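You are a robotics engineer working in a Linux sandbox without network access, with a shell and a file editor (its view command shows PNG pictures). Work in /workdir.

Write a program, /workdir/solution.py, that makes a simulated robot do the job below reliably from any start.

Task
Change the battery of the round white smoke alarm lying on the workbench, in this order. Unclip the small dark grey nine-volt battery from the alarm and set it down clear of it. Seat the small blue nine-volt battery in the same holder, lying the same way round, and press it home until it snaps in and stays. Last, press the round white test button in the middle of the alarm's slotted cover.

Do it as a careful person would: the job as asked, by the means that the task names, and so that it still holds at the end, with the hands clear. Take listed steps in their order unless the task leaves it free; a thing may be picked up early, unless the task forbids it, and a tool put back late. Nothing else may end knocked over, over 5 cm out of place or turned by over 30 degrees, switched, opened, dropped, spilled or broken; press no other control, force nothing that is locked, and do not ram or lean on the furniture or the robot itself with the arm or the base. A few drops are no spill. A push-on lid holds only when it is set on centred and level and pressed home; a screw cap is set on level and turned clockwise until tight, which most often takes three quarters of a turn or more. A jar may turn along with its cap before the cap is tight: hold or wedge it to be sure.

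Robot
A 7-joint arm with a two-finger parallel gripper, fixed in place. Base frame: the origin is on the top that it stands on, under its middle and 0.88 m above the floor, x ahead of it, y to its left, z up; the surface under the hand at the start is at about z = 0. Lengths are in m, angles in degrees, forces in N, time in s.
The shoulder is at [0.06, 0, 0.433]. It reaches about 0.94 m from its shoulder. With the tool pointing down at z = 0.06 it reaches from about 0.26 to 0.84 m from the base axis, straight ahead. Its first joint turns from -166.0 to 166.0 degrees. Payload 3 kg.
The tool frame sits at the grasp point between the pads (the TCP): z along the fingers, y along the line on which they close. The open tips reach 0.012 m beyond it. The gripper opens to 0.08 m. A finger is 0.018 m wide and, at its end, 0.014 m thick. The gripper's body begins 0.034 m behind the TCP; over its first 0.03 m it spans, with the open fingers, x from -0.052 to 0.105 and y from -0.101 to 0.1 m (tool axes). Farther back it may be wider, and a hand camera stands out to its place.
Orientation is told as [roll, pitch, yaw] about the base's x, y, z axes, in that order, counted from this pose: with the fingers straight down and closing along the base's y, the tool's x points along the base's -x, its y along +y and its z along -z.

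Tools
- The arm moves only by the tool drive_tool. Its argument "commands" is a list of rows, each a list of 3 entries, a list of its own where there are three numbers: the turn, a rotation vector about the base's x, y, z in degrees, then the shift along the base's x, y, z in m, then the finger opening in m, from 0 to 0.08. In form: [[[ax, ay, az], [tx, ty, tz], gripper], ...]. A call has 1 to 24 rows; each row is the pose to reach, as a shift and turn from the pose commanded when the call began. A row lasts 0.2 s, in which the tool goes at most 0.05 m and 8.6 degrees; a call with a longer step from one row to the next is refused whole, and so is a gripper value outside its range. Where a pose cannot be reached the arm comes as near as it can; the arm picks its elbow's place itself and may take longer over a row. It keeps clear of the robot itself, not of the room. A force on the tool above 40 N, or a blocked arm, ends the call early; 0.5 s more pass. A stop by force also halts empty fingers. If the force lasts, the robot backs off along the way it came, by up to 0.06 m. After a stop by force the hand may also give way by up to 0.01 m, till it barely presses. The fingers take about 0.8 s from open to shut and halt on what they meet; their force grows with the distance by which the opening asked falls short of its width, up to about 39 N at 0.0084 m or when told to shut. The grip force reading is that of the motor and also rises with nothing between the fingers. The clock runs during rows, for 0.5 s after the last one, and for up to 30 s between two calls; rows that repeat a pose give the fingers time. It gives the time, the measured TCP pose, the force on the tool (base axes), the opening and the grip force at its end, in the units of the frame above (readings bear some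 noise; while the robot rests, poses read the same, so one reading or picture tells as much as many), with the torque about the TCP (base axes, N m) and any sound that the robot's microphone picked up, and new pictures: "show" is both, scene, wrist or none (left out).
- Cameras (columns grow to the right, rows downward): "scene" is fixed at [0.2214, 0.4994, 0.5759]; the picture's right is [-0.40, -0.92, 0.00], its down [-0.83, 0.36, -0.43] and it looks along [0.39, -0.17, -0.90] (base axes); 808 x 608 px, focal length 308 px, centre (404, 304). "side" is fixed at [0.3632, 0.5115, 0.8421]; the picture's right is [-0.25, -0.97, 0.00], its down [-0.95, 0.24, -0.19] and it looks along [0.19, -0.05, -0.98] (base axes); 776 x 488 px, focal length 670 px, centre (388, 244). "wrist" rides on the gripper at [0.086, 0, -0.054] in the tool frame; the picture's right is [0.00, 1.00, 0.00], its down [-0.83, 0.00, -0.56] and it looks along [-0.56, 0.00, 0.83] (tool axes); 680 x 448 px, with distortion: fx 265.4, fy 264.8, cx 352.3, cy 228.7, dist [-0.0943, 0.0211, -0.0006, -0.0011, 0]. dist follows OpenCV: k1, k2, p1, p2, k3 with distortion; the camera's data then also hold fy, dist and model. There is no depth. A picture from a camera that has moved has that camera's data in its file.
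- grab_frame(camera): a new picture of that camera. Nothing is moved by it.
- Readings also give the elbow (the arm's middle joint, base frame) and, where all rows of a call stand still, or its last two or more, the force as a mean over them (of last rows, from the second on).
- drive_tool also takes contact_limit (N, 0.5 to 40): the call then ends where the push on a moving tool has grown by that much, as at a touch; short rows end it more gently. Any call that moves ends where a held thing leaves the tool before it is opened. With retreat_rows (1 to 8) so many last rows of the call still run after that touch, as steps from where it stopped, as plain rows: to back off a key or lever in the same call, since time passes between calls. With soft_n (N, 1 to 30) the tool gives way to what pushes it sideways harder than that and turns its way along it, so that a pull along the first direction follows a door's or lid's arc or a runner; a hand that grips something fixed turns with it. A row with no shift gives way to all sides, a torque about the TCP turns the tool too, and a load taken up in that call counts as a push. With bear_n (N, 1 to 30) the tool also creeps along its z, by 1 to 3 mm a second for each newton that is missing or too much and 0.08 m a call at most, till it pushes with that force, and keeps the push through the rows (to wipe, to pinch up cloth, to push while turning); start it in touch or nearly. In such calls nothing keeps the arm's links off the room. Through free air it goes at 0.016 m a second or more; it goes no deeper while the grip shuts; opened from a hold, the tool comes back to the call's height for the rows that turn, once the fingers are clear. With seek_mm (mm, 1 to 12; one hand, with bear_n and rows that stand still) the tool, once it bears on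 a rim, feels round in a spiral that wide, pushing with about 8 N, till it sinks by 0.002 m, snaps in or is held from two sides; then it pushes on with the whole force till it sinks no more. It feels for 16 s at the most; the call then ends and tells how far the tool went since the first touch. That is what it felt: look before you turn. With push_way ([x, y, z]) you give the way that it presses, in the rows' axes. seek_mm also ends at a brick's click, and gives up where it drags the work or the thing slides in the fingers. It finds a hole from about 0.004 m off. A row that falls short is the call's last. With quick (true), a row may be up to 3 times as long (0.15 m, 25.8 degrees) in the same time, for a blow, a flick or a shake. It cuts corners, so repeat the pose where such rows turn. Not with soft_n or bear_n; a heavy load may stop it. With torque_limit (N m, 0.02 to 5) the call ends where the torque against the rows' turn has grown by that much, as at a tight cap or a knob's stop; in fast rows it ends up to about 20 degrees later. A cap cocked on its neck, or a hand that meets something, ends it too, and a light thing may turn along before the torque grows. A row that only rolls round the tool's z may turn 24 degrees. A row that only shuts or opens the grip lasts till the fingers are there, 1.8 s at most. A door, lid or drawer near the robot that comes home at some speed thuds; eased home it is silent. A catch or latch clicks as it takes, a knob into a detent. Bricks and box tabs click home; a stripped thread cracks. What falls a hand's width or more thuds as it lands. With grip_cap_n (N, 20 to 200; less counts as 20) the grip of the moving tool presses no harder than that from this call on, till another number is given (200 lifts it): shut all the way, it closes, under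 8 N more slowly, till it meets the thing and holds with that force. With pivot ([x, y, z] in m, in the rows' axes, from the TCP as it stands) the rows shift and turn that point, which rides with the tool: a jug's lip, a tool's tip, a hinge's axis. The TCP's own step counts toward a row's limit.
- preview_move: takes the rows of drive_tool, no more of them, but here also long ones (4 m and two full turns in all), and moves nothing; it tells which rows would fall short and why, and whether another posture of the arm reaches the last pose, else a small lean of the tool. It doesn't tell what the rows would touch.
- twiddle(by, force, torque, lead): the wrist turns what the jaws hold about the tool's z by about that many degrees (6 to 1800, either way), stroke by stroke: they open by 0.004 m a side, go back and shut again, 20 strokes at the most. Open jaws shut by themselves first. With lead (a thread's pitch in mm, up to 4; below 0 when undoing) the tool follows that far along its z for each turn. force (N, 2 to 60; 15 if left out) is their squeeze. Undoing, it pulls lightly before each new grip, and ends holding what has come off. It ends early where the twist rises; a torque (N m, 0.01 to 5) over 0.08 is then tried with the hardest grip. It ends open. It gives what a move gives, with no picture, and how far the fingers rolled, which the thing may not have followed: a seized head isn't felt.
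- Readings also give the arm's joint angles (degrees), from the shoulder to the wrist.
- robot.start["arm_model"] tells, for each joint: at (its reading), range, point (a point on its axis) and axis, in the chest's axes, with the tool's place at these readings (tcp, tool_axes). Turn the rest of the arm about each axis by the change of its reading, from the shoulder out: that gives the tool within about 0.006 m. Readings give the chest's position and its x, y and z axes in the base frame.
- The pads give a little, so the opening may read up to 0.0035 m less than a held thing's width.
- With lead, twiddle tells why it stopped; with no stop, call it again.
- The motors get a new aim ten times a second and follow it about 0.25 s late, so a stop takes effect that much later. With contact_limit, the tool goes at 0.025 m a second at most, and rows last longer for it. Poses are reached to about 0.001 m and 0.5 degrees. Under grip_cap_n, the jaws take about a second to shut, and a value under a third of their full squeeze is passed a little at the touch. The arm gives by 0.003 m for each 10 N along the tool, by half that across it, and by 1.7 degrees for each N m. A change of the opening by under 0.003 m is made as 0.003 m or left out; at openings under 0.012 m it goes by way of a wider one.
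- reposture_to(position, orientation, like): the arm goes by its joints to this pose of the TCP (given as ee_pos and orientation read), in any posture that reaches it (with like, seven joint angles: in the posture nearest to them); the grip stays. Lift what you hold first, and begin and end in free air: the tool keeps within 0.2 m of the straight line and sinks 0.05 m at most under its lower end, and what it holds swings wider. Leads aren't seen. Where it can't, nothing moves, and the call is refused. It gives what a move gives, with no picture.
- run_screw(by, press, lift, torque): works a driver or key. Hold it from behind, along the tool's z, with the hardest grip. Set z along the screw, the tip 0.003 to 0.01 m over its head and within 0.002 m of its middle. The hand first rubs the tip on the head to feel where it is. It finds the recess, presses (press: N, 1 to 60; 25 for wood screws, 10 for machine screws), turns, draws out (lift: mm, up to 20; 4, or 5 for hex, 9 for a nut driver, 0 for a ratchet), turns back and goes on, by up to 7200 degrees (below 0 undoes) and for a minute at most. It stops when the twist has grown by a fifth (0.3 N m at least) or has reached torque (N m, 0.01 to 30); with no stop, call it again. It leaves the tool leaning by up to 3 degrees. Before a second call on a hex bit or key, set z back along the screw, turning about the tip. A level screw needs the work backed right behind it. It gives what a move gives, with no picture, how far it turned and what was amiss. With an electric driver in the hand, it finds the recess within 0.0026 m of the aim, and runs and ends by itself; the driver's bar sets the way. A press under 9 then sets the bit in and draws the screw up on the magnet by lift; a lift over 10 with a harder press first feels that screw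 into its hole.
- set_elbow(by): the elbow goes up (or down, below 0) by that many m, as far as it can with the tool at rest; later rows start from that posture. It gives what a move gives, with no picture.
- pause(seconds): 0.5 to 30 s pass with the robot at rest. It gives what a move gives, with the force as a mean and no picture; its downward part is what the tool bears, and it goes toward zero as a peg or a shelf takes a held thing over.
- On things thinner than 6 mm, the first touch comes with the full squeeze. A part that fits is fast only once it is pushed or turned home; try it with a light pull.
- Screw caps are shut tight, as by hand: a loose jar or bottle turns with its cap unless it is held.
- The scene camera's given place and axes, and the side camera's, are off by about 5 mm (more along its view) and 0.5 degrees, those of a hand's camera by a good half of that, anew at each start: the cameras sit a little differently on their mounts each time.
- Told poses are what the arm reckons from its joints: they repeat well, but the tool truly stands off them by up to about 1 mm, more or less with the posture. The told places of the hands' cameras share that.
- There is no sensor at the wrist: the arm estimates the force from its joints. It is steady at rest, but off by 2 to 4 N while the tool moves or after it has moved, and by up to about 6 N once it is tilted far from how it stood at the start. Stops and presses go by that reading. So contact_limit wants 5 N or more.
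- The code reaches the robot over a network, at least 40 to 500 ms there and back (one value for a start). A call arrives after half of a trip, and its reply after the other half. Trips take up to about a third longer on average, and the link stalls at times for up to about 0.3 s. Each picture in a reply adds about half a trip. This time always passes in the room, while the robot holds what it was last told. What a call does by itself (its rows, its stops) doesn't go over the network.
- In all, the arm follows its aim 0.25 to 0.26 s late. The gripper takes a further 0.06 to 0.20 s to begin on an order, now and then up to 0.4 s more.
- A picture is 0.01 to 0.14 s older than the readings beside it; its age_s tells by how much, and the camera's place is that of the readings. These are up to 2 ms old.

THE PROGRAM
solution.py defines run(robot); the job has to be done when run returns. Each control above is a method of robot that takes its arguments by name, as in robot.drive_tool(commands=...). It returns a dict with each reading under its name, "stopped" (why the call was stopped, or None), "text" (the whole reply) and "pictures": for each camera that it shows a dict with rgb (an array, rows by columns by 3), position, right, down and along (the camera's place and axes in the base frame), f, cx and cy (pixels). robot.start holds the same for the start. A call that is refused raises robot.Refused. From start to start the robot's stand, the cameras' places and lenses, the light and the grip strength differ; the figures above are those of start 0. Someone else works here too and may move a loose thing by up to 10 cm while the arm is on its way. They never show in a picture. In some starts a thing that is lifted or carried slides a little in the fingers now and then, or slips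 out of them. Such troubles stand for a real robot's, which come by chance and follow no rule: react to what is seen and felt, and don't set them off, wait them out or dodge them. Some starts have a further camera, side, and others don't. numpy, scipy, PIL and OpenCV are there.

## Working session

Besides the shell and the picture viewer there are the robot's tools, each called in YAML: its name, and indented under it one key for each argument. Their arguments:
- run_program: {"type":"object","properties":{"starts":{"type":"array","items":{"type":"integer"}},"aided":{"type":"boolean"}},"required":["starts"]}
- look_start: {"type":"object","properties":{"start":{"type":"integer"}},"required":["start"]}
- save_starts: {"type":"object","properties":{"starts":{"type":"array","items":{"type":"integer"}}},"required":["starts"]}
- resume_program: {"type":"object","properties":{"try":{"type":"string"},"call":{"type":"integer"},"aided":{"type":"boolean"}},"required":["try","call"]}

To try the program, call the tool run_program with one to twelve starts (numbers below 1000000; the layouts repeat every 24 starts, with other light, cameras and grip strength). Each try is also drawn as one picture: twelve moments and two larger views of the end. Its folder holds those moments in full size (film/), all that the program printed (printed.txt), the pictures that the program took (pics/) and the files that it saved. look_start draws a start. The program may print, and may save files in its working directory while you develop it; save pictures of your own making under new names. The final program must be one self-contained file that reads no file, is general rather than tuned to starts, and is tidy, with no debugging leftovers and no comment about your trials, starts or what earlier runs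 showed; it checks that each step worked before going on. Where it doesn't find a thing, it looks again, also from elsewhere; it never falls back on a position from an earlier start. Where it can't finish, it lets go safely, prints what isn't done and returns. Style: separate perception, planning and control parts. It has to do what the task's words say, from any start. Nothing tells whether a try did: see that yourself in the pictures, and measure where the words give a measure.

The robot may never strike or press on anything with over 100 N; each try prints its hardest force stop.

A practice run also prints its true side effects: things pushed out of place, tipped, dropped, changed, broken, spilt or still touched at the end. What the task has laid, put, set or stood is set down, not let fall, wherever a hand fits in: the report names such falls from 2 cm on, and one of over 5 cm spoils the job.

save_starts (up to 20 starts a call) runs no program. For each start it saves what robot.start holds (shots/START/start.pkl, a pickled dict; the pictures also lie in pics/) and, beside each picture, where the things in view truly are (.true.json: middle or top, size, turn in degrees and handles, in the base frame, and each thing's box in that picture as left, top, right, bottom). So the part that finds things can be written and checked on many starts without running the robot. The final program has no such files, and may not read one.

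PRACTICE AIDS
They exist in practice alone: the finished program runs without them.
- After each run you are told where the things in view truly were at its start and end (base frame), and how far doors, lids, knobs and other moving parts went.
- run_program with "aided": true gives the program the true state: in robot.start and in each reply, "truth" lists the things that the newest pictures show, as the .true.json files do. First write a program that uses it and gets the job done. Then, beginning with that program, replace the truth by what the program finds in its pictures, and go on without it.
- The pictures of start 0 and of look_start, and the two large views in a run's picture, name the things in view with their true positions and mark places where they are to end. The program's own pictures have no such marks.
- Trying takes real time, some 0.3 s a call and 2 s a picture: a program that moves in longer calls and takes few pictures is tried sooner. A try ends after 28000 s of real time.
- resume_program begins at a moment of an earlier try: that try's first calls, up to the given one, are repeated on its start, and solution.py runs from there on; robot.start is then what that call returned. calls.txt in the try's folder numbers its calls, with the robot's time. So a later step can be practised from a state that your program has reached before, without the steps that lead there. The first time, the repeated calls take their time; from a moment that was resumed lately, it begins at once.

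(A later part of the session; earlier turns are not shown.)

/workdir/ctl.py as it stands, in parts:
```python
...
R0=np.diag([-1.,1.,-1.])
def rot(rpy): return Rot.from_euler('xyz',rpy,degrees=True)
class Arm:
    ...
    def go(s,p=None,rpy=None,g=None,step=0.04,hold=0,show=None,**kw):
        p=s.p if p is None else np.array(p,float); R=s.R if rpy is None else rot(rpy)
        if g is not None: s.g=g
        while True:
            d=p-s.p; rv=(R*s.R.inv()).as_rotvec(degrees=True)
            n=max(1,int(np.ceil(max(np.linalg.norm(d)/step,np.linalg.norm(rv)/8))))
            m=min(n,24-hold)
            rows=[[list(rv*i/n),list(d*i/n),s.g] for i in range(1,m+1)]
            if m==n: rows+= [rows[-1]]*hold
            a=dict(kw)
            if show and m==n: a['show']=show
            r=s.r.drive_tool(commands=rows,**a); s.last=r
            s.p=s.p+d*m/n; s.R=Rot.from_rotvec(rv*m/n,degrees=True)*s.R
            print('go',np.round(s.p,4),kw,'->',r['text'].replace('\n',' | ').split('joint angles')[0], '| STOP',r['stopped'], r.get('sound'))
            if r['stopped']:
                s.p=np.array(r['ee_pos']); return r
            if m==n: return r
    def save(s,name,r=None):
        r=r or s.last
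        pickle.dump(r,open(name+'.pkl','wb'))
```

View /workdir/v/a.png

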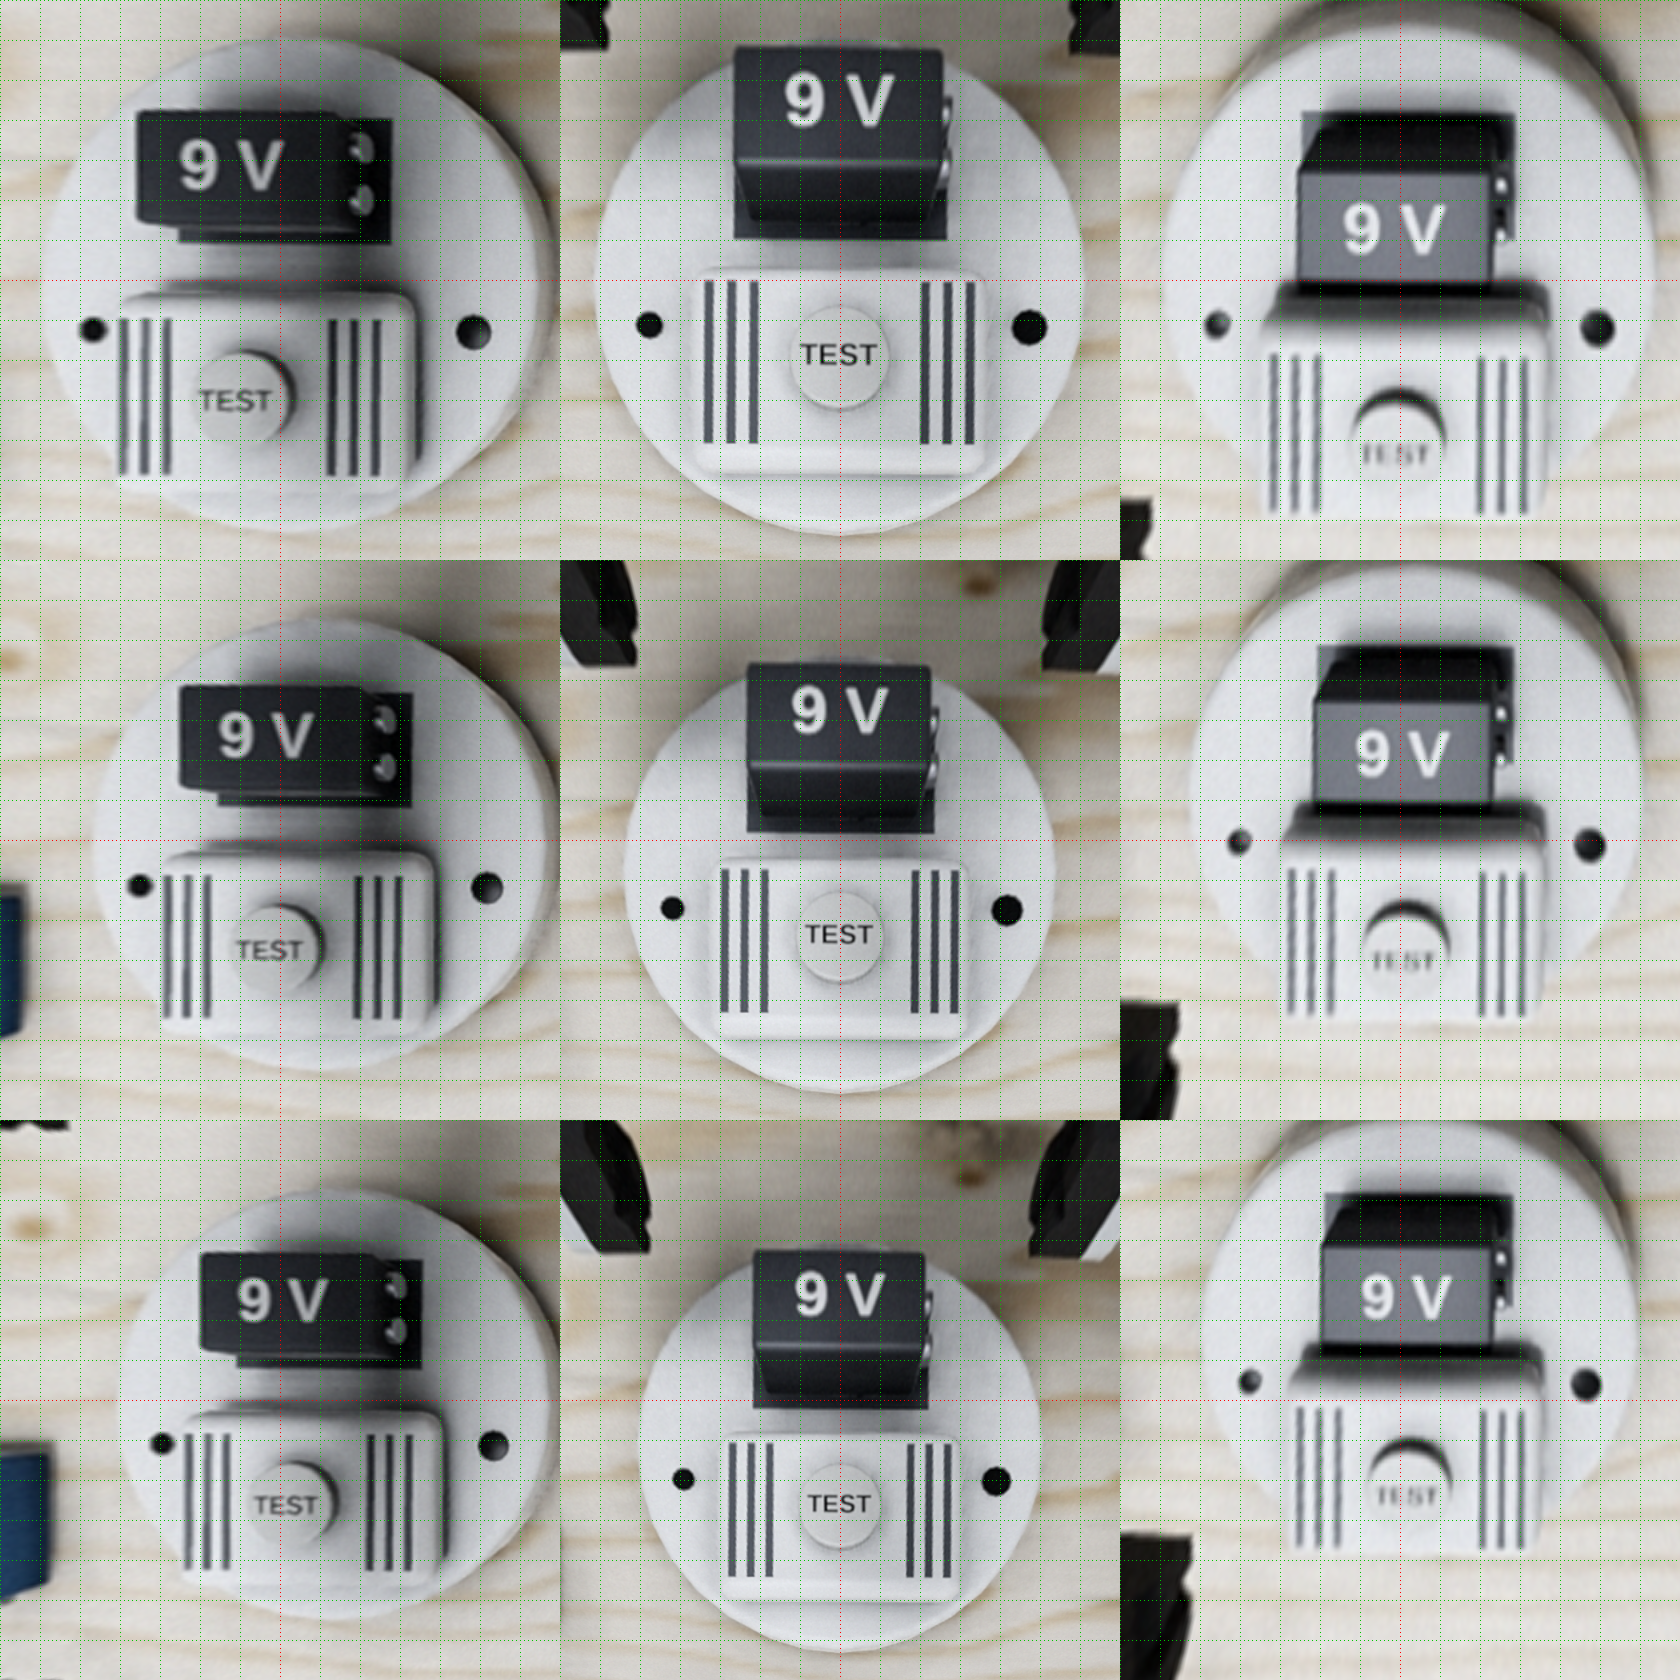

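```bash
cd /workdir; python3 - <<'E'
s=open('ctl.py').read()
s=s.replace("""            print('go',np.round(s.p,4),kw,'->',r['text'].replace('\\n',' | ').split('joint angles')[0], '| STOP',r['stopped'], r.get('sound'))
""","""            s.log(r)
""")
s+='''    def log(s,r):
        ex={k:v for k,v in r.items() if k not in ('stopped', 'text', 'time_s', 'ee_pos', 'orientation', 'force', 'moment', 'finger_gap', 'gripper_force', 'joint angles', 'elbow', "joints allow a turn about the tool's z of", 'chest position', 'chest axes', 'truth', 'pictures')}
        s.n+=1
        print(s.n,r['ee_pos'],r['orientation'],'F',r['force'],'M',r['moment'],'g',r['finger_gap'],r['gripper_force'],r['stopped'] or '',ex or '')
        if r.get('pictures'):
            for t in r.get('truth',[]):
                if 'alarm' in t['name'] or 'volt' in t['name']: print('      ',t['name'],t['centre'],t.get('yaw'),t.get('tilt'),t.get('now',''))
'''
open('ctl.py','w').write(s)
E
cat ctl.py > solution.py; cat >> solution.py <<'E'
def run(robot):
    a=Arm(robot)
    T={t['name']:t for t in robot.start['truth']}
    c=np.array(T['smoke alarm']['centre']); ob=np.array(T['old nine volt battery']['centre']); nb=np.array(T['new nine volt battery']['centre'])
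    x,y=ob[0]-0.0003,ob[1]-0.0003
    a.go([x,y,0.1],[0,0,45],g=0.032)
    a.go([x,y,0.056],hold=2,show='wrist'); a.save('b0')
    a.go([x,y,0.040],step=0.004,contact_limit=6,show='wrist'); a.save('b1')
    a.go(g=0.0,hold=3,show='wrist'); a.save('b2')
    for i in range(1,8):
        a.go([x,y,0.040+0.002*i],hold=2,show='wrist' if i in (2,4,7) else None)
    a.go([x,y,0.07],step=0.005,hold=2,show='both'); a.save('b3')
E
```

```text
(no output)
```

run_program:
  starts: [0]
  aided: true

```text
start 0: the program ran to its end; ended at 20 s after 12 calls; force stops 0; side effects: smoke alarm was pushed out of place; old battery is still touched; picture: runs/004_start0/film.png
truly, at the start (base frame, m): smoke alarm middle [0.537, 0.509, 0.017], turned -135.0 degrees; smoke alarm test key middle [0.519, 0.528, 0.036], slid to -0.0 (shut 0.0, open 0.002); old nine volt battery middle [0.556, 0.491, 0.031], turned -135.0 degrees; hanging cleat middle [0.453, 0.141, 0.019], turned -132.0 degrees; new nine volt battery middle [0.594, 0.622, 0.009], turned 135.0 degrees; cup hinge middle [0.629, 0.113, 0.01], turned -105.0 degrees
truly, at the end (base frame, m): smoke alarm middle [0.537, 0.509, 0.041], turned -135.0 degrees; smoke alarm test key middle [0.519, 0.528, 0.06], slid to -0.0 (shut 0.0, open 0.002); old nine volt battery middle [0.556, 0.491, 0.055], turned -135.0 degrees; new nine volt battery middle [0.594, 0.622, 0.009], turned 135.0 degrees; outlet tester middle [0.834, 0.58, 0.011], turned -135.0 degrees; battery pack middle [0.788, 0.307, 0.031], turned -135.0 degrees; safety goggles middle [0.749, 0.75, 0.037], turned -115.0 degrees; hanging cleat middle [0.453, 0.141, 0.019], turned -132.0 degrees; cup hinge middle [0.629, 0.113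, 0.01], turned -105.0 degrees
truly, parts that move: smoke alarm test key slides from 0 (shut) to 2 (open) mm: -0 at the start, -0 to -0 on the way, -0 at the end
0.492, 0.031] -135.0 0 
       new nine volt battery [0.594, 0.622, 0.009] 135.0 0 
4 [0.5559, 0.491, 0.0461] [0.3, 0.0, 45.0] F [-0.8, -0.5, 0.1] M [0.2, -0.21, 0.06] g 0.0249 38.6  {'mean force': [-0.91, -0.4, 0.04]}
       smoke alarm [0.538, 0.51, 0.017] -135.0 0 
       smoke alarm test key [0.519, 0.528, 0.036] None None -0.0
       old nine volt battery [0.557, 0.492, 0.031] -135.0 0 
       new nine volt battery [0.594, 0.622, 0.009] 135.0 0 
5 [0.556, 0.491, 0.0461] [0.3, -0.1, 45.1] F [-2.4, -1.3, 6.9] M [0.14, -0.15, 0.07] g 0.0249 39.3  {'mean force': [-2.53, -1.36, 6.94]}
6 [0.556, 0.4909, 0.0461] [0.3, -0.1, 45.1] F [-0.8, 0.2, 2.9] M [0.17, -0.18, 0.07] g 0.0249 39.0  {'mean force': [-0.89, 0.22, 2.96]}
       smoke alarm [0.538, 0.51, 0.017] -135.0 0 
       smoke alarm test key [0.519, 0.528, 0.036] None None -0.0
       old nine volt battery [0.557, 0.492, 0.031] -135.0 0 
       new nine volt battery [0.594, 0.622, 0.009] 135.0 0 
7 [0.5554, 0.4904, 0.0463] [0.3, 0.0, 45.0] F [-1.7, 0.0, -0.6] M [0.18, -0.26, 0.06] g 0.0249 39.2  {'mean force': [-1.47, 0.11, -0.23]}
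8 [0.5555, 0.491, 0.0478] [0.2, 0.0, 45.1] F [-0.9, 0.2, -2.3] M [0.04, -0.28, 0.02] g 0.0249 39.1  {'mean force': [-0.99, 0.1, -2.22]}
       smoke alarm [0.538, 0.509, 0.018] -135.0 0 
       smoke alarm test key [0.519, 0.528, 0.037] None None -0.0
       old nine volt battery [0.556, 0.492, 0.032] -135.0 0 
       new nine volt battery [0.594, 0.622, 0.009] 135.0 0 
9 [0.5558, 0.4911, 0.049] [0.2, 0.0, 45.1] F [-1.0, 0.9, -2.6] M [0.0, -0.27, 0.01] g 0.0249 38.9  {'mean force': [-1.04, 0.72, -2.57]}
10 [0.5556, 0.4906, 0.0519] [0.2, 0.0, 45.1] F [0.1, 1.8, -1.8] M [-0.03, -0.14, -0.01] g 0.0249 38.9  {'mean force': [-0.28, 1.72, -1.96]}
11 [0.5556, 0.4904, 0.0537] [0.2, 0.0, 45.1] F [-0.5, 0.8, -1.9] M [0.05, -0.22, 0.0] g 0.0249 39.1  {'mean force': [-0.61, 0.92, -1.86]}
       smoke alarm [0.537, 0.509, 0.024] -135.0 0 
       smoke alarm test key [0.519, 0.528, 0.043] None None -0.0
       old nine volt battery [0.556, 0.491, 0.038] -135.0 0 
       new nine volt battery [0.594, 0.622, 0.009] 135.0 0 
12 [0.5554, 0.4907, 0.0703] [0.2, 0.0, 45.1] F [-1.1, 0.1, -3.0] M [0.05, -0.33, 0.14] g 0.0249 39.3  {'mean force': [-1.0, 0.09, -2.78]}
       smoke alarm [0.537, 0.509, 0.041] -135.0 0 
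       smoke alarm test key [0.519, 0.528, 0.06] None None -0.0
       old nine volt battery [0.556, 0.491, 0.055] -135.0 0 
       new nine volt battery [0.594, 0.622, 0.009] 135.0 0
```

```bash
cd /workdir; grep -v '^   ' runs/004_start0/printed.txt | head -5; python3 -c "
import cv2,numpy as np,pickle
ims=[pickle.load(open(f'runs/004_start0/b{i}.pkl','rb'))['pictures']['wrist']['rgb'][120:448,190:530] for i in range(4)]
ims=[cv2.resize(i,None,fx=2,fy=2,interpolation=cv2.INTER_CUBIC) for i in ims]
cv2.imwrite('v/a.png',np.vstack([np.hstack(ims[0:2]),np.hstack(ims[2:4])])[...,::-1])
"; ls runs/004_start0/film
```

```text
1 [0.556, 0.4908, 0.0999] [0.2, 0.2, 45.3] F [-1.2, 0.2, 0.8] M [0.01, -0.28, -0.08] g 0.0319 0.0  
2 [0.5554, 0.4912, 0.0562] [0.2, 0.0, 45.1] F [-1.3, -1.3, 0.5] M [0.23, -0.23, 0.05] g 0.0319 0.1  {'mean force': [-1.26, -0.76, 0.27]}
3 [0.5559, 0.4909, 0.0459] [0.3, 0.0, 45.1] F [-1.0, -0.4, 0.3] M [0.2, -0.21, 0.08] g 0.0319 0.3 stopped in row 4: the force on the tool changed by as much as was asked; the commanded pose now lies on the row's line, as far along as the tool got {'stopped in row 4': "the force on the tool changed by as much as was asked; the commanded pose now lies on the row's line, as far along as the tool got"}
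4 [0.5559, 0.491, 0.0461] [0.3, 0.0, 45.0] F [-0.8, -0.5, 0.1] M [0.2, -0.21, 0.06] g 0.0249 38.6  {'mean force': [-0.91, -0.4, 0.04]}
5 [0.556, 0.491, 0.0461] [0.3, -0.1, 45.1] F [-2.4, -1.3, 6.9] M [0.14, -0.15, 0.07] g 0.0249 39.3  {'mean force': [-2.53, -1.36, 6.94]}
00_0s.png
01_0s.png
02_6s.png
03_6s.png
04_12s.png
05_12s.png
06_18s.png
07_18s.png
08_20s.png
09_20s.png
10_20s.png
11_20s.png
```

View /workdir/v/a.png

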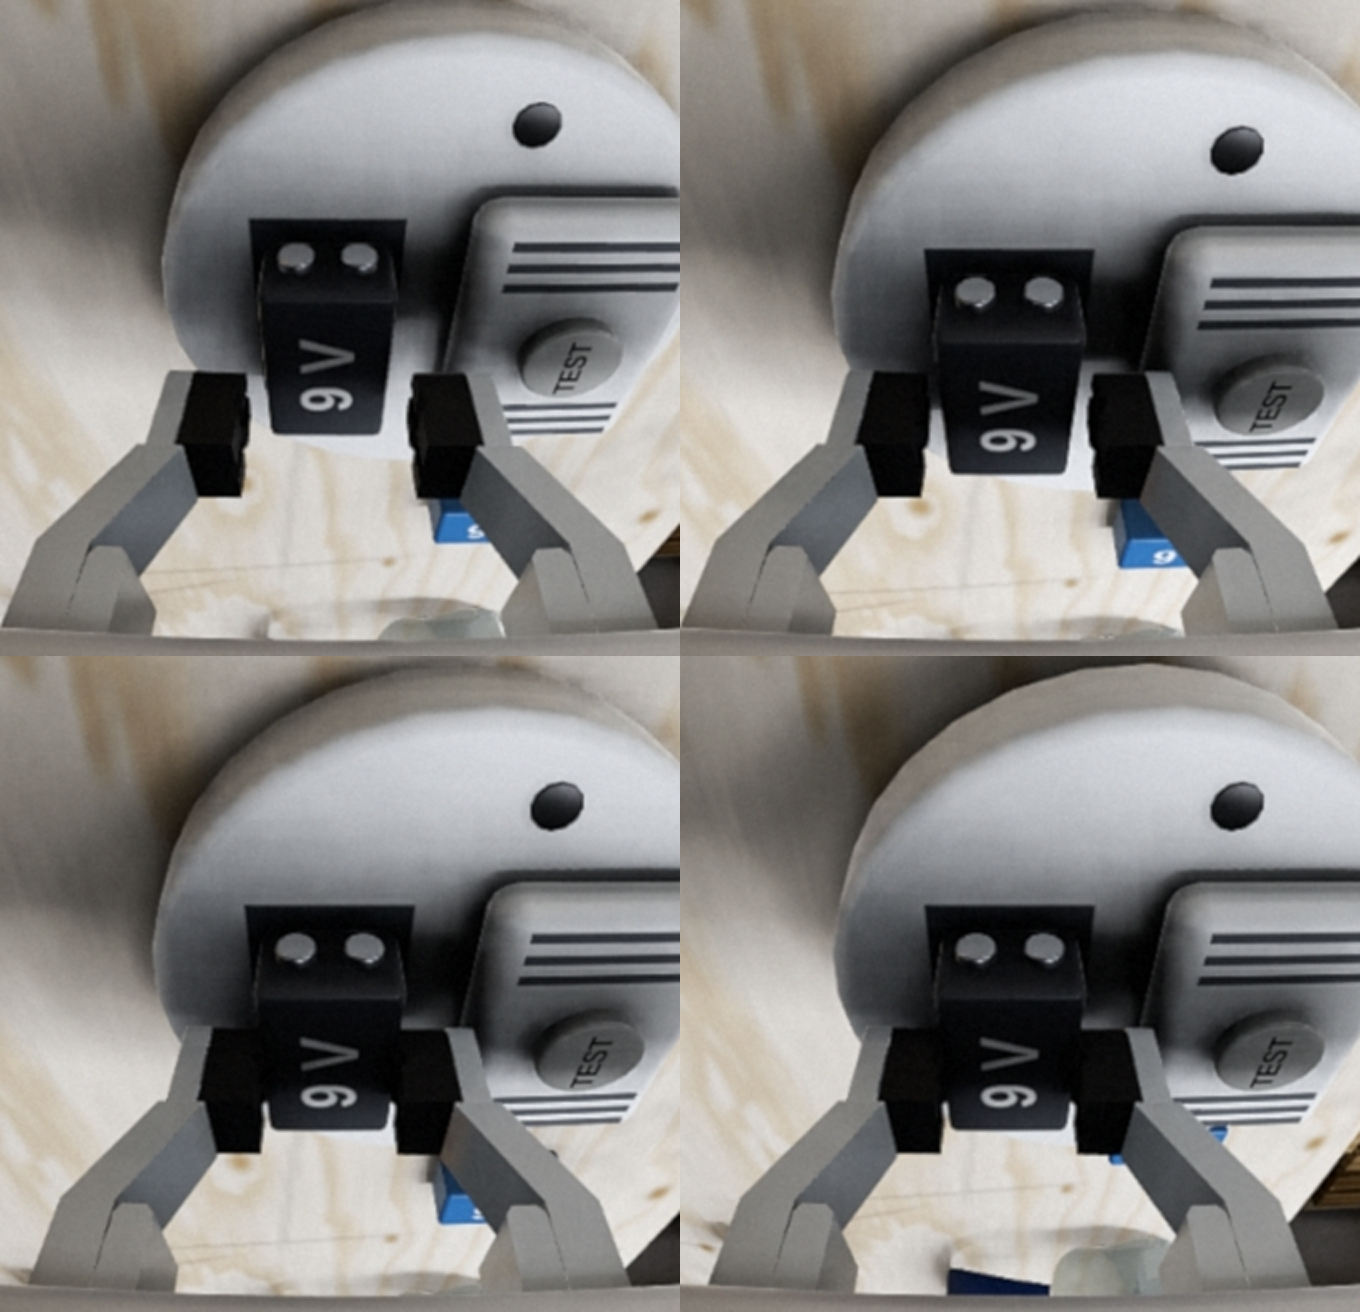

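View /workdir/runs/004_start0/film.png

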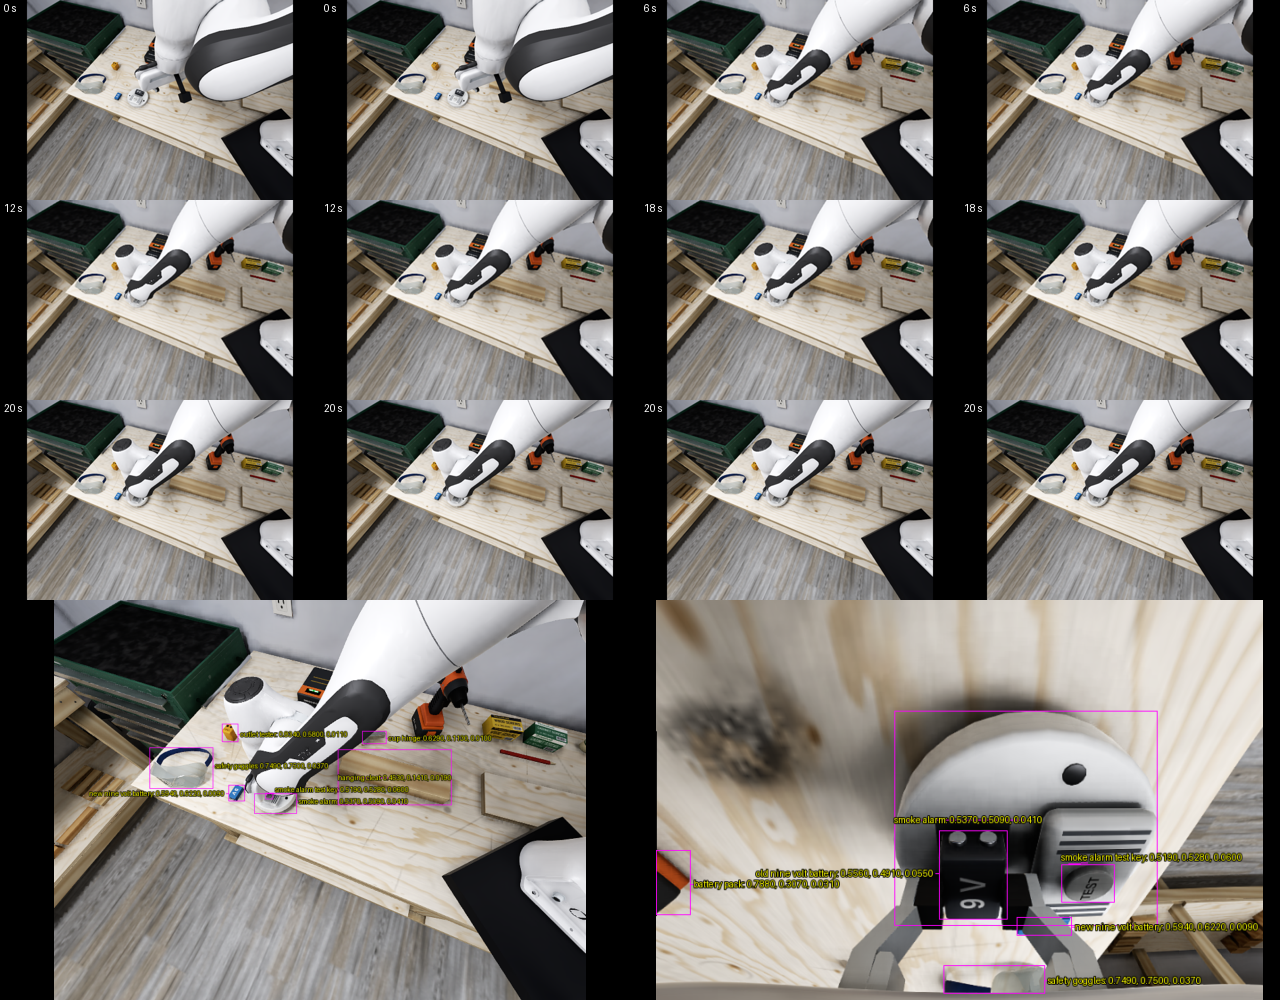

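```bash
cd /workdir; cat ctl.py > solution.py; cat >> solution.py <<'E'
def run(robot):
    a=Arm(robot)
    T={t['name']:t for t in robot.start['truth']}
    ob=np.array(T['old nine volt battery']['centre'])
    x,y=ob[0]-0.0003,ob[1]-0.0003
    a.go([x,y,0.1],[0,0,45],g=0.034)
    a.go([x,y,0.0475],hold=2,step=0.02)
    a.go(g=0.0,hold=3)
    a.go(g=0.029,hold=3)
    a.go([x,y,0.037],step=0.004,contact_limit=8,show='wrist'); a.save('b1')
    a.go(g=0.0,hold=3,show='wrist'); a.save('b2')
    ex=np.array([-1,-1,0])/2**.5; ey=np.array([1,-1,0])/2**.5
    p0=a.p.copy(); R0=a.R
    piv=np.array([x,y,0.023])-0.013*ey
    for i in range(1,13):
        Q=Rot.from_rotvec(ex*i*1.5,degrees=True)
        r=a.go(piv+Q.apply(p0-piv),(Q*R0).as_euler('xyz',degrees=True),hold=2,show='wrist' if i%2==0 else None)
        if r['stopped'] or r.get('sound'): print(r['text']); break
    a.go(a.p+[0,0,0.012],step=0.005,hold=2,show='both'); a.save('b3')
E
```

```text
(no output)
```

run_program:
  starts: [0]
  aided: true

```text
start 0: the program ran to its end; ended at 26 s after 16 calls; force stops 1, the hardest at 40 N; side effects: none; picture: runs/005_start0/film.png
truly, at the start (base frame, m): smoke alarm middle [0.537, 0.509, 0.017], turned -135.0 degrees; smoke alarm test key middle [0.519, 0.528, 0.036], slid to -0.0 (shut 0.0, open 0.002); old nine volt battery middle [0.556, 0.491, 0.031], turned -135.0 degrees; hanging cleat middle [0.453, 0.141, 0.019], turned -132.0 degrees; new nine volt battery middle [0.594, 0.622, 0.009], turned 135.0 degrees; cup hinge middle [0.629, 0.113, 0.01], turned -105.0 degrees
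truly, at the end (base frame, m): smoke alarm middle [0.546, 0.503, 0.017], turned -136.0 degrees; smoke alarm test key middle [0.528, 0.522, 0.036], slid to -0.0 (shut 0.0, open 0.002); old nine volt battery middle [0.564, 0.485, 0.031], turned -136.0 degrees; new nine volt battery middle [0.594, 0.622, 0.009], turned 135.0 degrees; outlet tester middle [0.834, 0.58, 0.011], turned -135.0 degrees; battery pack middle [0.788, 0.307, 0.031], turned -135.0 degrees; safety goggles middle [0.749, 0.75, 0.037], turned -115.0 degrees; hanging cleat middle [0.453, 0.141, 0.019], turned -132.0 degrees; cup hinge middle [0.629, 0.113, 0.01], turned -105.0 degrees
truly, parts that move: smoke alarm test key slides from 0 (shut) to 2 (open) mm: -0 at the start, -0 to -0 on the way, -0 at the end
4939, 0.0503] [-6.6, -0.1, 45.3] F [-0.8, -1.6, 5.7] M [0.51, 0.26, 0.13] g 0.0249 38.6  {'mean force': [-0.89, -1.56, 5.74]}
12 [0.5536, 0.494, 0.0503] [-8.3, -0.1, 45.1] F [-0.9, -1.3, 3.5] M [0.43, 0.03, 0.14] g 0.0249 38.7  {'mean force': [-1.02, -1.2, 4.03]}
       smoke alarm [0.537, 0.511, 0.019] -135.0 2 
       smoke alarm test key [0.518, 0.53, 0.037] None None -0.0
       old nine volt battery [0.555, 0.493, 0.034] -135.0 2 
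       new nine volt battery [0.594, 0.622, 0.009] 135.0 0 
13 [0.5527, 0.4942, 0.0504] [-9.9, 0.0, 45.0] F [-0.8, 0.2, 4.3] M [0.28, 0.02, 0.06] g 0.0252 38.7  {'mean force': [-0.35, -0.01, 4.36]}
14 [0.5523, 0.495, 0.0493] [-11.5, -0.2, 45.0] F [0.5, -0.4, 2.6] M [0.43, 0.03, -0.1] g 0.0252 39.1  {'mean force': [0.05, -1.36, 3.78]}
       smoke alarm [0.536, 0.511, 0.018] -135.0 1 
       smoke alarm test key [0.517, 0.53, 0.037] None None -0.0
       old nine volt battery [0.554, 0.494, 0.033] -135.0 1 
       new nine volt battery [0.594, 0.622, 0.009] 135.0 0 
15 [0.5519, 0.4959, 0.0512] [-12.5, -0.2, 45.0] F [-1.4, 1.6, 5.7] M [-0.04, -0.16, -0.11] g 0.0 30.8 stopped in row 2: the force on the tool passed its limit at 40 N (the readings are from after the stop); the commanded pose is now the measured one {'stops so far': '1, the hardest at 40 N', 'stopped in row 2': 'the force on the tool passed its limit at 40 N (the readings are from after the stop); the commanded pose is now the measured one'}
time_s: 23.9
ee_pos: [0.5519, 0.4959, 0.0512]
orientation: [-12.5, -0.2, 45.0]
force: [-1.4, 1.6, 5.7]
moment: [-0.04, -0.16, -0.11]
finger_gap: 0.0
gripper_force: 30.8
joint angles: [49.2, 60.9, -2.6, 81.9, -16.4, 38.8, 15.9]
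elbow: [0.27, 0.2371, 0.514]
joints allow a turn about the tool's z of: [130.0, -240.0]
chest position: [-0.0001, -0.0001, 0.4331]
chest axes: [[1.0, 0.0, 0.0001], [0.0, 1.0, 0.0001], [-0.0001, -0.0001, 1.0]]
stops so far: 1, the hardest at 40 N
stopped in row 2: the force on the tool passed its limit at 40 N (the readings are from after the stop); the commanded pose is now the measured one
16 [0.5518, 0.4947, 0.0608] [-12.4, -0.2, 44.9] F [-1.3, -0.2, -1.2] M [0.11, -0.34, -0.05] g 0.0 30.3  {'mean force': [-1.25, -0.25, -1.24], 'stops so far': '1, the hardest at 40 N'}
       smoke alarm [0.546, 0.503, 0.017] -136.0 0 
       smoke alarm test key [0.528, 0.522, 0.036] None None -0.0
       old nine volt battery [0.564, 0.485, 0.031] -136.0 0 
       new nine volt battery [0.594, 0.622, 0.009] 135.0 0
```

```bash
cd /workdir; cat runs/005_start0/printed.txt | grep -v 'new nine\|test key' | sed "s/{'mean force.*\]}//" | cut -c1-250
```

```text
1 [0.556, 0.4908, 0.0999] [0.2, 0.2, 45.3] F [-1.2, 0.2, 0.8] M [0.01, -0.28, -0.08] g 0.0339 0.0  
2 [0.5559, 0.4908, 0.0479] [0.2, 0.0, 45.1] F [-1.1, -0.6, 0.1] M [0.17, -0.2, -0.04] g 0.0339 0.1  
3 [0.556, 0.4908, 0.0481] [0.2, 0.0, 45.1] F [-0.9, -0.4, 0.4] M [0.17, -0.21, -0.04] g 0.0249 39.2  
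4 [0.556, 0.4908, 0.048] [0.2, 0.0, 45.1] F [-1.0, -0.5, 0.2] M [0.18, -0.2, -0.04] g 0.0287 0.1  
5 [0.5562, 0.491, 0.0462] [0.3, 0.0, 45.1] F [-2.7, -1.2, -0.2] M [0.25, -0.39, -0.04] g 0.0287 0.1 stopped in row 3: the force on the tool changed by as much as was asked; the commanded pose now lies on the row's line, as far along as the tool got {
       smoke alarm [0.538, 0.509, 0.017] -135.0 0 
       old nine volt battery [0.556, 0.491, 0.031] -135.0 0 
6 [0.5562, 0.4911, 0.0463] [0.3, 0.0, 45.1] F [-2.8, -1.1, -0.2] M [0.28, -0.37, -0.05] g 0.0249 38.4  
       smoke alarm [0.538, 0.509, 0.017] -135.0 0 
       old nine volt battery [0.556, 0.491, 0.031] -135.0 0 
7 [0.5559, 0.4914, 0.0468] [-0.8, -0.1, 45.1] F [-2.5, -0.8, 1.9] M [0.36, -0.13, -0.03] g 0.0249 38.7  
8 [0.5549, 0.4924, 0.0482] [-2.4, 0.0, 45.1] F [-1.9, -0.9, 2.5] M [0.5, -0.01, -0.03] g 0.0249 38.9  
       smoke alarm [0.537, 0.51, 0.019] -135.0 1 
       old nine volt battery [0.555, 0.492, 0.033] -135.0 1 
9 [0.5543, 0.4925, 0.049] [-3.5, -0.2, 45.2] F [-2.1, 0.1, 2.8] M [0.48, 0.14, 0.05] g 0.0249 38.8  
10 [0.5543, 0.4929, 0.0498] [-5.1, -0.2, 45.2] F [-0.7, 0.2, 3.6] M [0.47, 0.15, 0.03] g 0.0249 38.9  
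       smoke alarm [0.537, 0.51, 0.019] -135.0 2 
       old nine volt battery [0.555, 0.493, 0.034] -135.0 2 
11 [0.5541, 0.4939, 0.0503] [-6.6, -0.1, 45.3] F [-0.8, -1.6, 5.7] M [0.51, 0.26, 0.13] g 0.0249 38.6  
12 [0.5536, 0.494, 0.0503] [-8.3, -0.1, 45.1] F [-0.9, -1.3, 3.5] M [0.43, 0.03, 0.14] g 0.0249 38.7  
       smoke alarm [0.537, 0.511, 0.019] -135.0 2 
       old nine volt battery [0.555, 0.493, 0.034] -135.0 2 
13 [0.5527, 0.4942, 0.0504] [-9.9, 0.0, 45.0] F [-0.8, 0.2, 4.3] M [0.28, 0.02, 0.06] g 0.0252 38.7  
14 [0.5523, 0.495, 0.0493] [-11.5, -0.2, 45.0] F [0.5, -0.4, 2.6] M [0.43, 0.03, -0.1] g 0.0252 39.1  
       smoke alarm [0.536, 0.511, 0.018] -135.0 1 
       old nine volt battery [0.554, 0.494, 0.033] -135.0 1 
15 [0.5519, 0.4959, 0.0512] [-12.5, -0.2, 45.0] F [-1.4, 1.6, 5.7] M [-0.04, -0.16, -0.11] g 0.0 30.8 stopped in row 2: the force on the tool passed its limit at 40 N (the readings are from after the stop); the commanded pose is now the measured one 
time_s: 23.9
ee_pos: [0.5519, 0.4959, 0.0512]
orientation: [-12.5, -0.2, 45.0]
force: [-1.4, 1.6, 5.7]
moment: [-0.04, -0.16, -0.11]
finger_gap: 0.0
gripper_force: 30.8
joint angles: [49.2, 60.9, -2.6, 81.9, -16.4, 38.8, 15.9]
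elbow: [0.27, 0.2371, 0.514]
joints allow a turn about the tool's z of: [130.0, -240.0]
chest position: [-0.0001, -0.0001, 0.4331]
chest axes: [[1.0, 0.0, 0.0001], [0.0, 1.0, 0.0001], [-0.0001, -0.0001, 1.0]]
stops so far: 1, the hardest at 40 N
stopped in row 2: the force on the tool passed its limit at 40 N (the readings are from after the stop); the commanded pose is now the measured one
16 [0.5518, 0.4947, 0.0608] [-12.4, -0.2, 44.9] F [-1.3, -0.2, -1.2] M [0.11, -0.34, -0.05] g 0.0 30.3  {'mean force': [-1.25, -0.25, -1.24], 'stops so far': '1, the hardest at 40 N'}
       smoke alarm [0.546, 0.503, 0.017] -136.0 0 
       old nine volt battery [0.564, 0.485, 0.031] -136.0 0 
```

```bash
cd /workdir; python3 - <<'E'
s=open('ctl.py').read()
s=s.replace("""'chest axes', 'truth', 'pictures')}""","""'chest axes', 'truth', 'pictures','mean force') and not k.startswith('stop')}""")
s=s.replace("r['stopped'] or ''","(r['stopped'] or '')[:70]")
s=s.replace("""            for t in r.get('truth',[]):
                if 'alarm' in t['name'] or 'volt' in t['name']: print('      ',t['name'],t['centre'],t.get('yaw'),t.get('tilt'),t.get('now',''))
""","""            print('     ',[(t['name'][:3],t['centre'],t.get('yaw'),t.get('tilt')) for t in r.get('truth',[]) if t['name']=='smoke alarm' or 'volt' in t['name']])
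""")
open('ctl.py','w').write(s)
E
cat ctl.py > solution.py; cat >> solution.py <<'E'
def run(robot):
    a=Arm(robot)
    T={t['name']:t for t in robot.start['truth']}
    ob=np.array(T['old nine volt battery']['centre'])
    x,y=ob[0]-0.001,ob[1]-0.001
    a.go([x,y,0.1],[0,0,-45],g=0.06)
    a.go([x,y,0.055],hold=2,step=0.02)
    a.go([x,y,0.038],step=0.004,contact_limit=8,show='wrist'); a.save('b1')
    a.go(g=0.0,hold=3,show='wrist'); a.save('b2')
    ex=np.array([-1,-1,0])/2**.5; ey=np.array([1,-1,0])/2**.5
    p0=a.p.copy(); R0=a.R
    piv=np.array([x,y,0.023])+0.0225*ex
    for i in range(1,13):
        Q=Rot.from_rotvec(ey*i*1.0,degrees=True)
        r=a.go(piv+Q.apply(p0-piv),(Q*R0).as_euler('xyz',degrees=True),hold=2,show='wrist' if i%2==0 else None)
        if r['stopped'] or 'click' in r['text']: print(r['text']); break
    a.go(a.p+[0,0,0.012],step=0.005,hold=2,show='both'); a.save('b3')
E
```

```text
(no output)
```

run_program:
  starts: [0]
  aided: true

```text
start 0: the program ran to its end; ended at 27 s after 17 calls; force stops 0; side effects: old battery is still touched; picture: runs/006_start0/film.png
truly, at the start (base frame, m): smoke alarm middle [0.537, 0.509, 0.017], turned -135.0 degrees; smoke alarm test key middle [0.519, 0.528, 0.036], slid to -0.0 (shut 0.0, open 0.002); old nine volt battery middle [0.556, 0.491, 0.031], turned -135.0 degrees; hanging cleat middle [0.453, 0.141, 0.019], turned -132.0 degrees; new nine volt battery middle [0.594, 0.622, 0.009], turned 135.0 degrees; cup hinge middle [0.629, 0.113, 0.01], turned -105.0 degrees
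truly, at the end (base frame, m): smoke alarm middle [0.538, 0.506, 0.017], turned -136.0 degrees; smoke alarm test key middle [0.52, 0.525, 0.036], slid to -0.0 (shut 0.0, open 0.002); old nine volt battery middle [0.554, 0.489, 0.048], turned -135.0 degrees; new nine volt battery middle [0.594, 0.622, 0.009], turned 135.0 degrees; battery pack middle [0.788, 0.307, 0.031], turned -135.0 degrees; outlet tester middle [0.834, 0.58, 0.011], turned -135.0 degrees; safety goggles middle [0.749, 0.75, 0.037], turned -115.0 degrees; hanging cleat middle [0.453, 0.141, 0.019], turned -132.0 degrees; cup hinge middle [0.629, 0.113, 0.01], turned -105.0 degrees
truly, parts that move: smoke alarm test key slides from 0 (shut) to 2 (open) mm: -0 at the start, -0 to -0 on the way, -0 at the end
5, 0.0, -0.6] M [0.11, -0.19, 0.09] g 0.0444 38.5  
      [('smo', [0.536, 0.508, 0.017], -136.0, 0), ('old', [0.555, 0.49, 0.031], -136.0, 0), ('new', [0.594, 0.622, 0.009], 135.0, 0)]
5 [0.5546, 0.4897, 0.0387] [0.7, 0.2, -44.9] F [-1.1, -0.4, 0.4] M [-0.09, -0.1, 0.09] g 0.0444 38.8  
6 [0.5539, 0.4894, 0.0395] [1.4, 0.1, -44.9] F [-2.2, 0.0, 2.3] M [-0.15, -0.06, 0.04] g 0.0444 38.6  
      [('smo', [0.536, 0.508, 0.019], -135.0, 1), ('old', [0.554, 0.489, 0.032], -135.0, 1), ('new', [0.594, 0.622, 0.009], 135.0, 0)]
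7 [0.5539, 0.4898, 0.0407] [2.5, 0.0, -45.0] F [-2.3, 0.0, 2.0] M [-0.13, -0.05, 0.03] g 0.0444 38.7  
8 [0.5537, 0.4889, 0.0413] [3.4, 0.1, -44.9] F [-3.2, -1.4, 4.4] M [-0.29, 0.12, 0.01] g 0.0444 39.0  
      [('smo', [0.536, 0.508, 0.021], -135.0, 3), ('old', [0.554, 0.489, 0.035], -135.0, 3), ('new', [0.594, 0.622, 0.009], 135.0, 0)]
9 [0.5536, 0.4889, 0.0424] [4.3, 0.2, -44.9] F [-2.2, -0.8, 3.5] M [-0.34, 0.16, 0.03] g 0.0444 38.9  
10 [0.5533, 0.4891, 0.0428] [5.0, -0.1, -44.9] F [-3.1, -0.8, 5.6] M [-0.52, 0.31, 0.02] g 0.0444 38.9  
      [('smo', [0.536, 0.508, 0.022], -135.0, 5), ('old', [0.554, 0.489, 0.036], -135.0, 5), ('new', [0.594, 0.622, 0.009], 135.0, 0)]
11 [0.5531, 0.4882, 0.0436] [6.1, 0.3, -45.0] F [-1.9, 0.2, 6.0] M [-0.46, 0.41, -0.04] g 0.0444 38.9  
12 [0.553, 0.4885, 0.0442] [6.8, 0.0, -44.9] F [-1.7, -1.2, 5.6] M [-0.46, 0.37, 0.07] g 0.0444 38.9  
      [('smo', [0.536, 0.508, 0.024], -135.0, 6), ('old', [0.554, 0.489, 0.038], -135.0, 6), ('new', [0.594, 0.622, 0.009], 135.0, 0)]
13 [0.5528, 0.4884, 0.045] [7.9, -0.1, -44.9] F [-3.0, 0.0, 7.5] M [-0.45, 0.37, -0.12] g 0.0444 38.9  
14 [0.5525, 0.488, 0.0458] [9.0, 0.2, -44.8] F [-2.4, -0.6, 8.0] M [-0.5, 0.32, -0.11] g 0.0444 39.2  
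      [('smo', [0.536, 0.508, 0.026], -135.0, 8), ('old', [0.553, 0.489, 0.039], -135.0, 8), ('new', [0.594, 0.622, 0.009], 135.0, 0)]
15 [0.5524, 0.4878, 0.0463] [10.0, 0.3, -44.8] F [-2.3, 0.0, 9.1] M [-0.54, 0.44, -0.14] g 0.0444 38.6  
16 [0.5524, 0.4877, 0.0471] [10.7, 0.1, -44.8] F [-3.0, 0.2, 9.8] M [-0.58, 0.43, -0.17] g 0.0444 39.1  
      [('smo', [0.536, 0.508, 0.027], -135.0, 9), ('old', [0.553, 0.488, 0.041], -135.0, 9), ('new', [0.594, 0.622, 0.009], 135.0, 0)]
17 [0.5531, 0.4879, 0.0543] [12.0, -0.1, -44.8] F [-0.9, -0.7, -0.9] M [0.15, -0.13, -0.07] g 0.0444 38.7  {'heard': 'pop'}
      [('smo', [0.538, 0.506, 0.017], -136.0, 0), ('old', [0.554, 0.489, 0.048], -135.0, 11), ('new', [0.594, 0.622, 0.009], 135.0, 0)]
```

```bash
cd /workdir; cat runs/006_start0/printed.txt | cut -c1-250 | head -18
```

```text
1 [0.5553, 0.4905, 0.1] [-0.3, -0.1, -45.1] F [-1.0, 0.4, 0.8] M [0.0, -0.26, -0.07] g 0.06 0.0  
2 [0.5546, 0.4904, 0.0552] [-0.1, -0.1, -45.0] F [-1.0, -1.4, 0.3] M [0.25, -0.19, 0.01] g 0.06 0.1  
3 [0.5544, 0.4902, 0.038] [-0.1, -0.1, -45.0] F [-0.6, 0.1, -1.3] M [0.11, -0.19, 0.09] g 0.06 0.1  
      [('smo', [0.537, 0.509, 0.017], -135.0, 0), ('old', [0.556, 0.491, 0.031], -135.0, 0), ('new', [0.594, 0.622, 0.009], 135.0, 0)]
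4 [0.5544, 0.4901, 0.038] [-0.1, -0.2, -45.0] F [-0.5, 0.0, -0.6] M [0.11, -0.19, 0.09] g 0.0444 38.5  
      [('smo', [0.536, 0.508, 0.017], -136.0, 0), ('old', [0.555, 0.49, 0.031], -136.0, 0), ('new', [0.594, 0.622, 0.009], 135.0, 0)]
5 [0.5546, 0.4897, 0.0387] [0.7, 0.2, -44.9] F [-1.1, -0.4, 0.4] M [-0.09, -0.1, 0.09] g 0.0444 38.8  
6 [0.5539, 0.4894, 0.0395] [1.4, 0.1, -44.9] F [-2.2, 0.0, 2.3] M [-0.15, -0.06, 0.04] g 0.0444 38.6  
      [('smo', [0.536, 0.508, 0.019], -135.0, 1), ('old', [0.554, 0.489, 0.032], -135.0, 1), ('new', [0.594, 0.622, 0.009], 135.0, 0)]
7 [0.5539, 0.4898, 0.0407] [2.5, 0.0, -45.0] F [-2.3, 0.0, 2.0] M [-0.13, -0.05, 0.03] g 0.0444 38.7  
8 [0.5537, 0.4889, 0.0413] [3.4, 0.1, -44.9] F [-3.2, -1.4, 4.4] M [-0.29, 0.12, 0.01] g 0.0444 39.0  
      [('smo', [0.536, 0.508, 0.021], -135.0, 3), ('old', [0.554, 0.489, 0.035], -135.0, 3), ('new', [0.594, 0.622, 0.009], 135.0, 0)]
9 [0.5536, 0.4889, 0.0424] [4.3, 0.2, -44.9] F [-2.2, -0.8, 3.5] M [-0.34, 0.16, 0.03] g 0.0444 38.9  
10 [0.5533, 0.4891, 0.0428] [5.0, -0.1, -44.9] F [-3.1, -0.8, 5.6] M [-0.52, 0.31, 0.02] g 0.0444 38.9  
      [('smo', [0.536, 0.508, 0.022], -135.0, 5), ('old', [0.554, 0.489, 0.036], -135.0, 5), ('new', [0.594, 0.622, 0.009], 135.0, 0)]
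11 [0.5531, 0.4882, 0.0436] [6.1, 0.3, -45.0] F [-1.9, 0.2, 6.0] M [-0.46, 0.41, -0.04] g 0.0444 38.9  
12 [0.553, 0.4885, 0.0442] [6.8, 0.0, -44.9] F [-1.7, -1.2, 5.6] M [-0.46, 0.37, 0.07] g 0.0444 38.9  
      [('smo', [0.536, 0.508, 0.024], -135.0, 6), ('old', [0.554, 0.489, 0.038], -135.0, 6), ('new', [0.594, 0.622, 0.009], 135.0, 0)]
```

```bash
cd /workdir; cat ctl.py > solution.py; cat >> solution.py <<'E'
def E(R): return R.as_euler('xyz',degrees=True)
def run(robot):
    a=Arm(robot); a.g=0
    a.go(a.p+[0,0,0.02],[0,0,-45],show='wrist'); a.save('c0')
    a.go([0.46,0.40,0.075],show='wrist'); a.save('c1')
    a.go([0.46,0.40,0.024])
    a.go([0.46,0.40,0.012],step=0.002,contact_limit=6)
    a.go(g=0.06,hold=2)
    a.go([0.46,0.40,0.12],show='wrist'); a.save('c2')
    nb=np.array([0.594,0.622,0.009])
    for lean in (0,5,10,15,20):
      for z in (0.016,0.08):
        R=rot([0,lean,225]); d=np.array([nb[0],nb[1],z])-a.p
        rows=[[[0,0,135],list(d*0),0.06],[list((rot([0,0,225])*a.R.inv()).as_rotvec(degrees=True)),list(d*0),0.06],[list((R*a.R.inv()).as_rotvec(degrees=True)),list(d),0.06]]
        print(lean,z,robot.preview_move(commands=rows)['text'][:400])
    a.go([0.53,0.53,0.13],[0,0,90],show='wrist'); a.save('c3')
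    a.go([0.55,0.57,0.11],[0,0,225],show='wrist'); a.save('c4')
    a.go([0.594,0.622,0.07],[0,12,225],show='wrist',g=0.065); a.save('c5')
    a.go([0.594,0.622,0.03],step=0.02)
    a.go([0.594,0.622,0.017],step=0.004,contact_limit=8,show='both'); a.save('c6')
    a.go(g=0,hold=2,show='wrist'); a.save('c7')
    a.go([0.594,0.622,0.07],step=0.02,show='wrist'); a.save('c8')
    a.go([0.555,0.50,0.09],[0,12,90])
    r=a.go([0.555,0.49,0.07],[0,12,-45],show='wrist'); a.save('c9')
    print(r['truth'])
E
```

```text
(no output)
```

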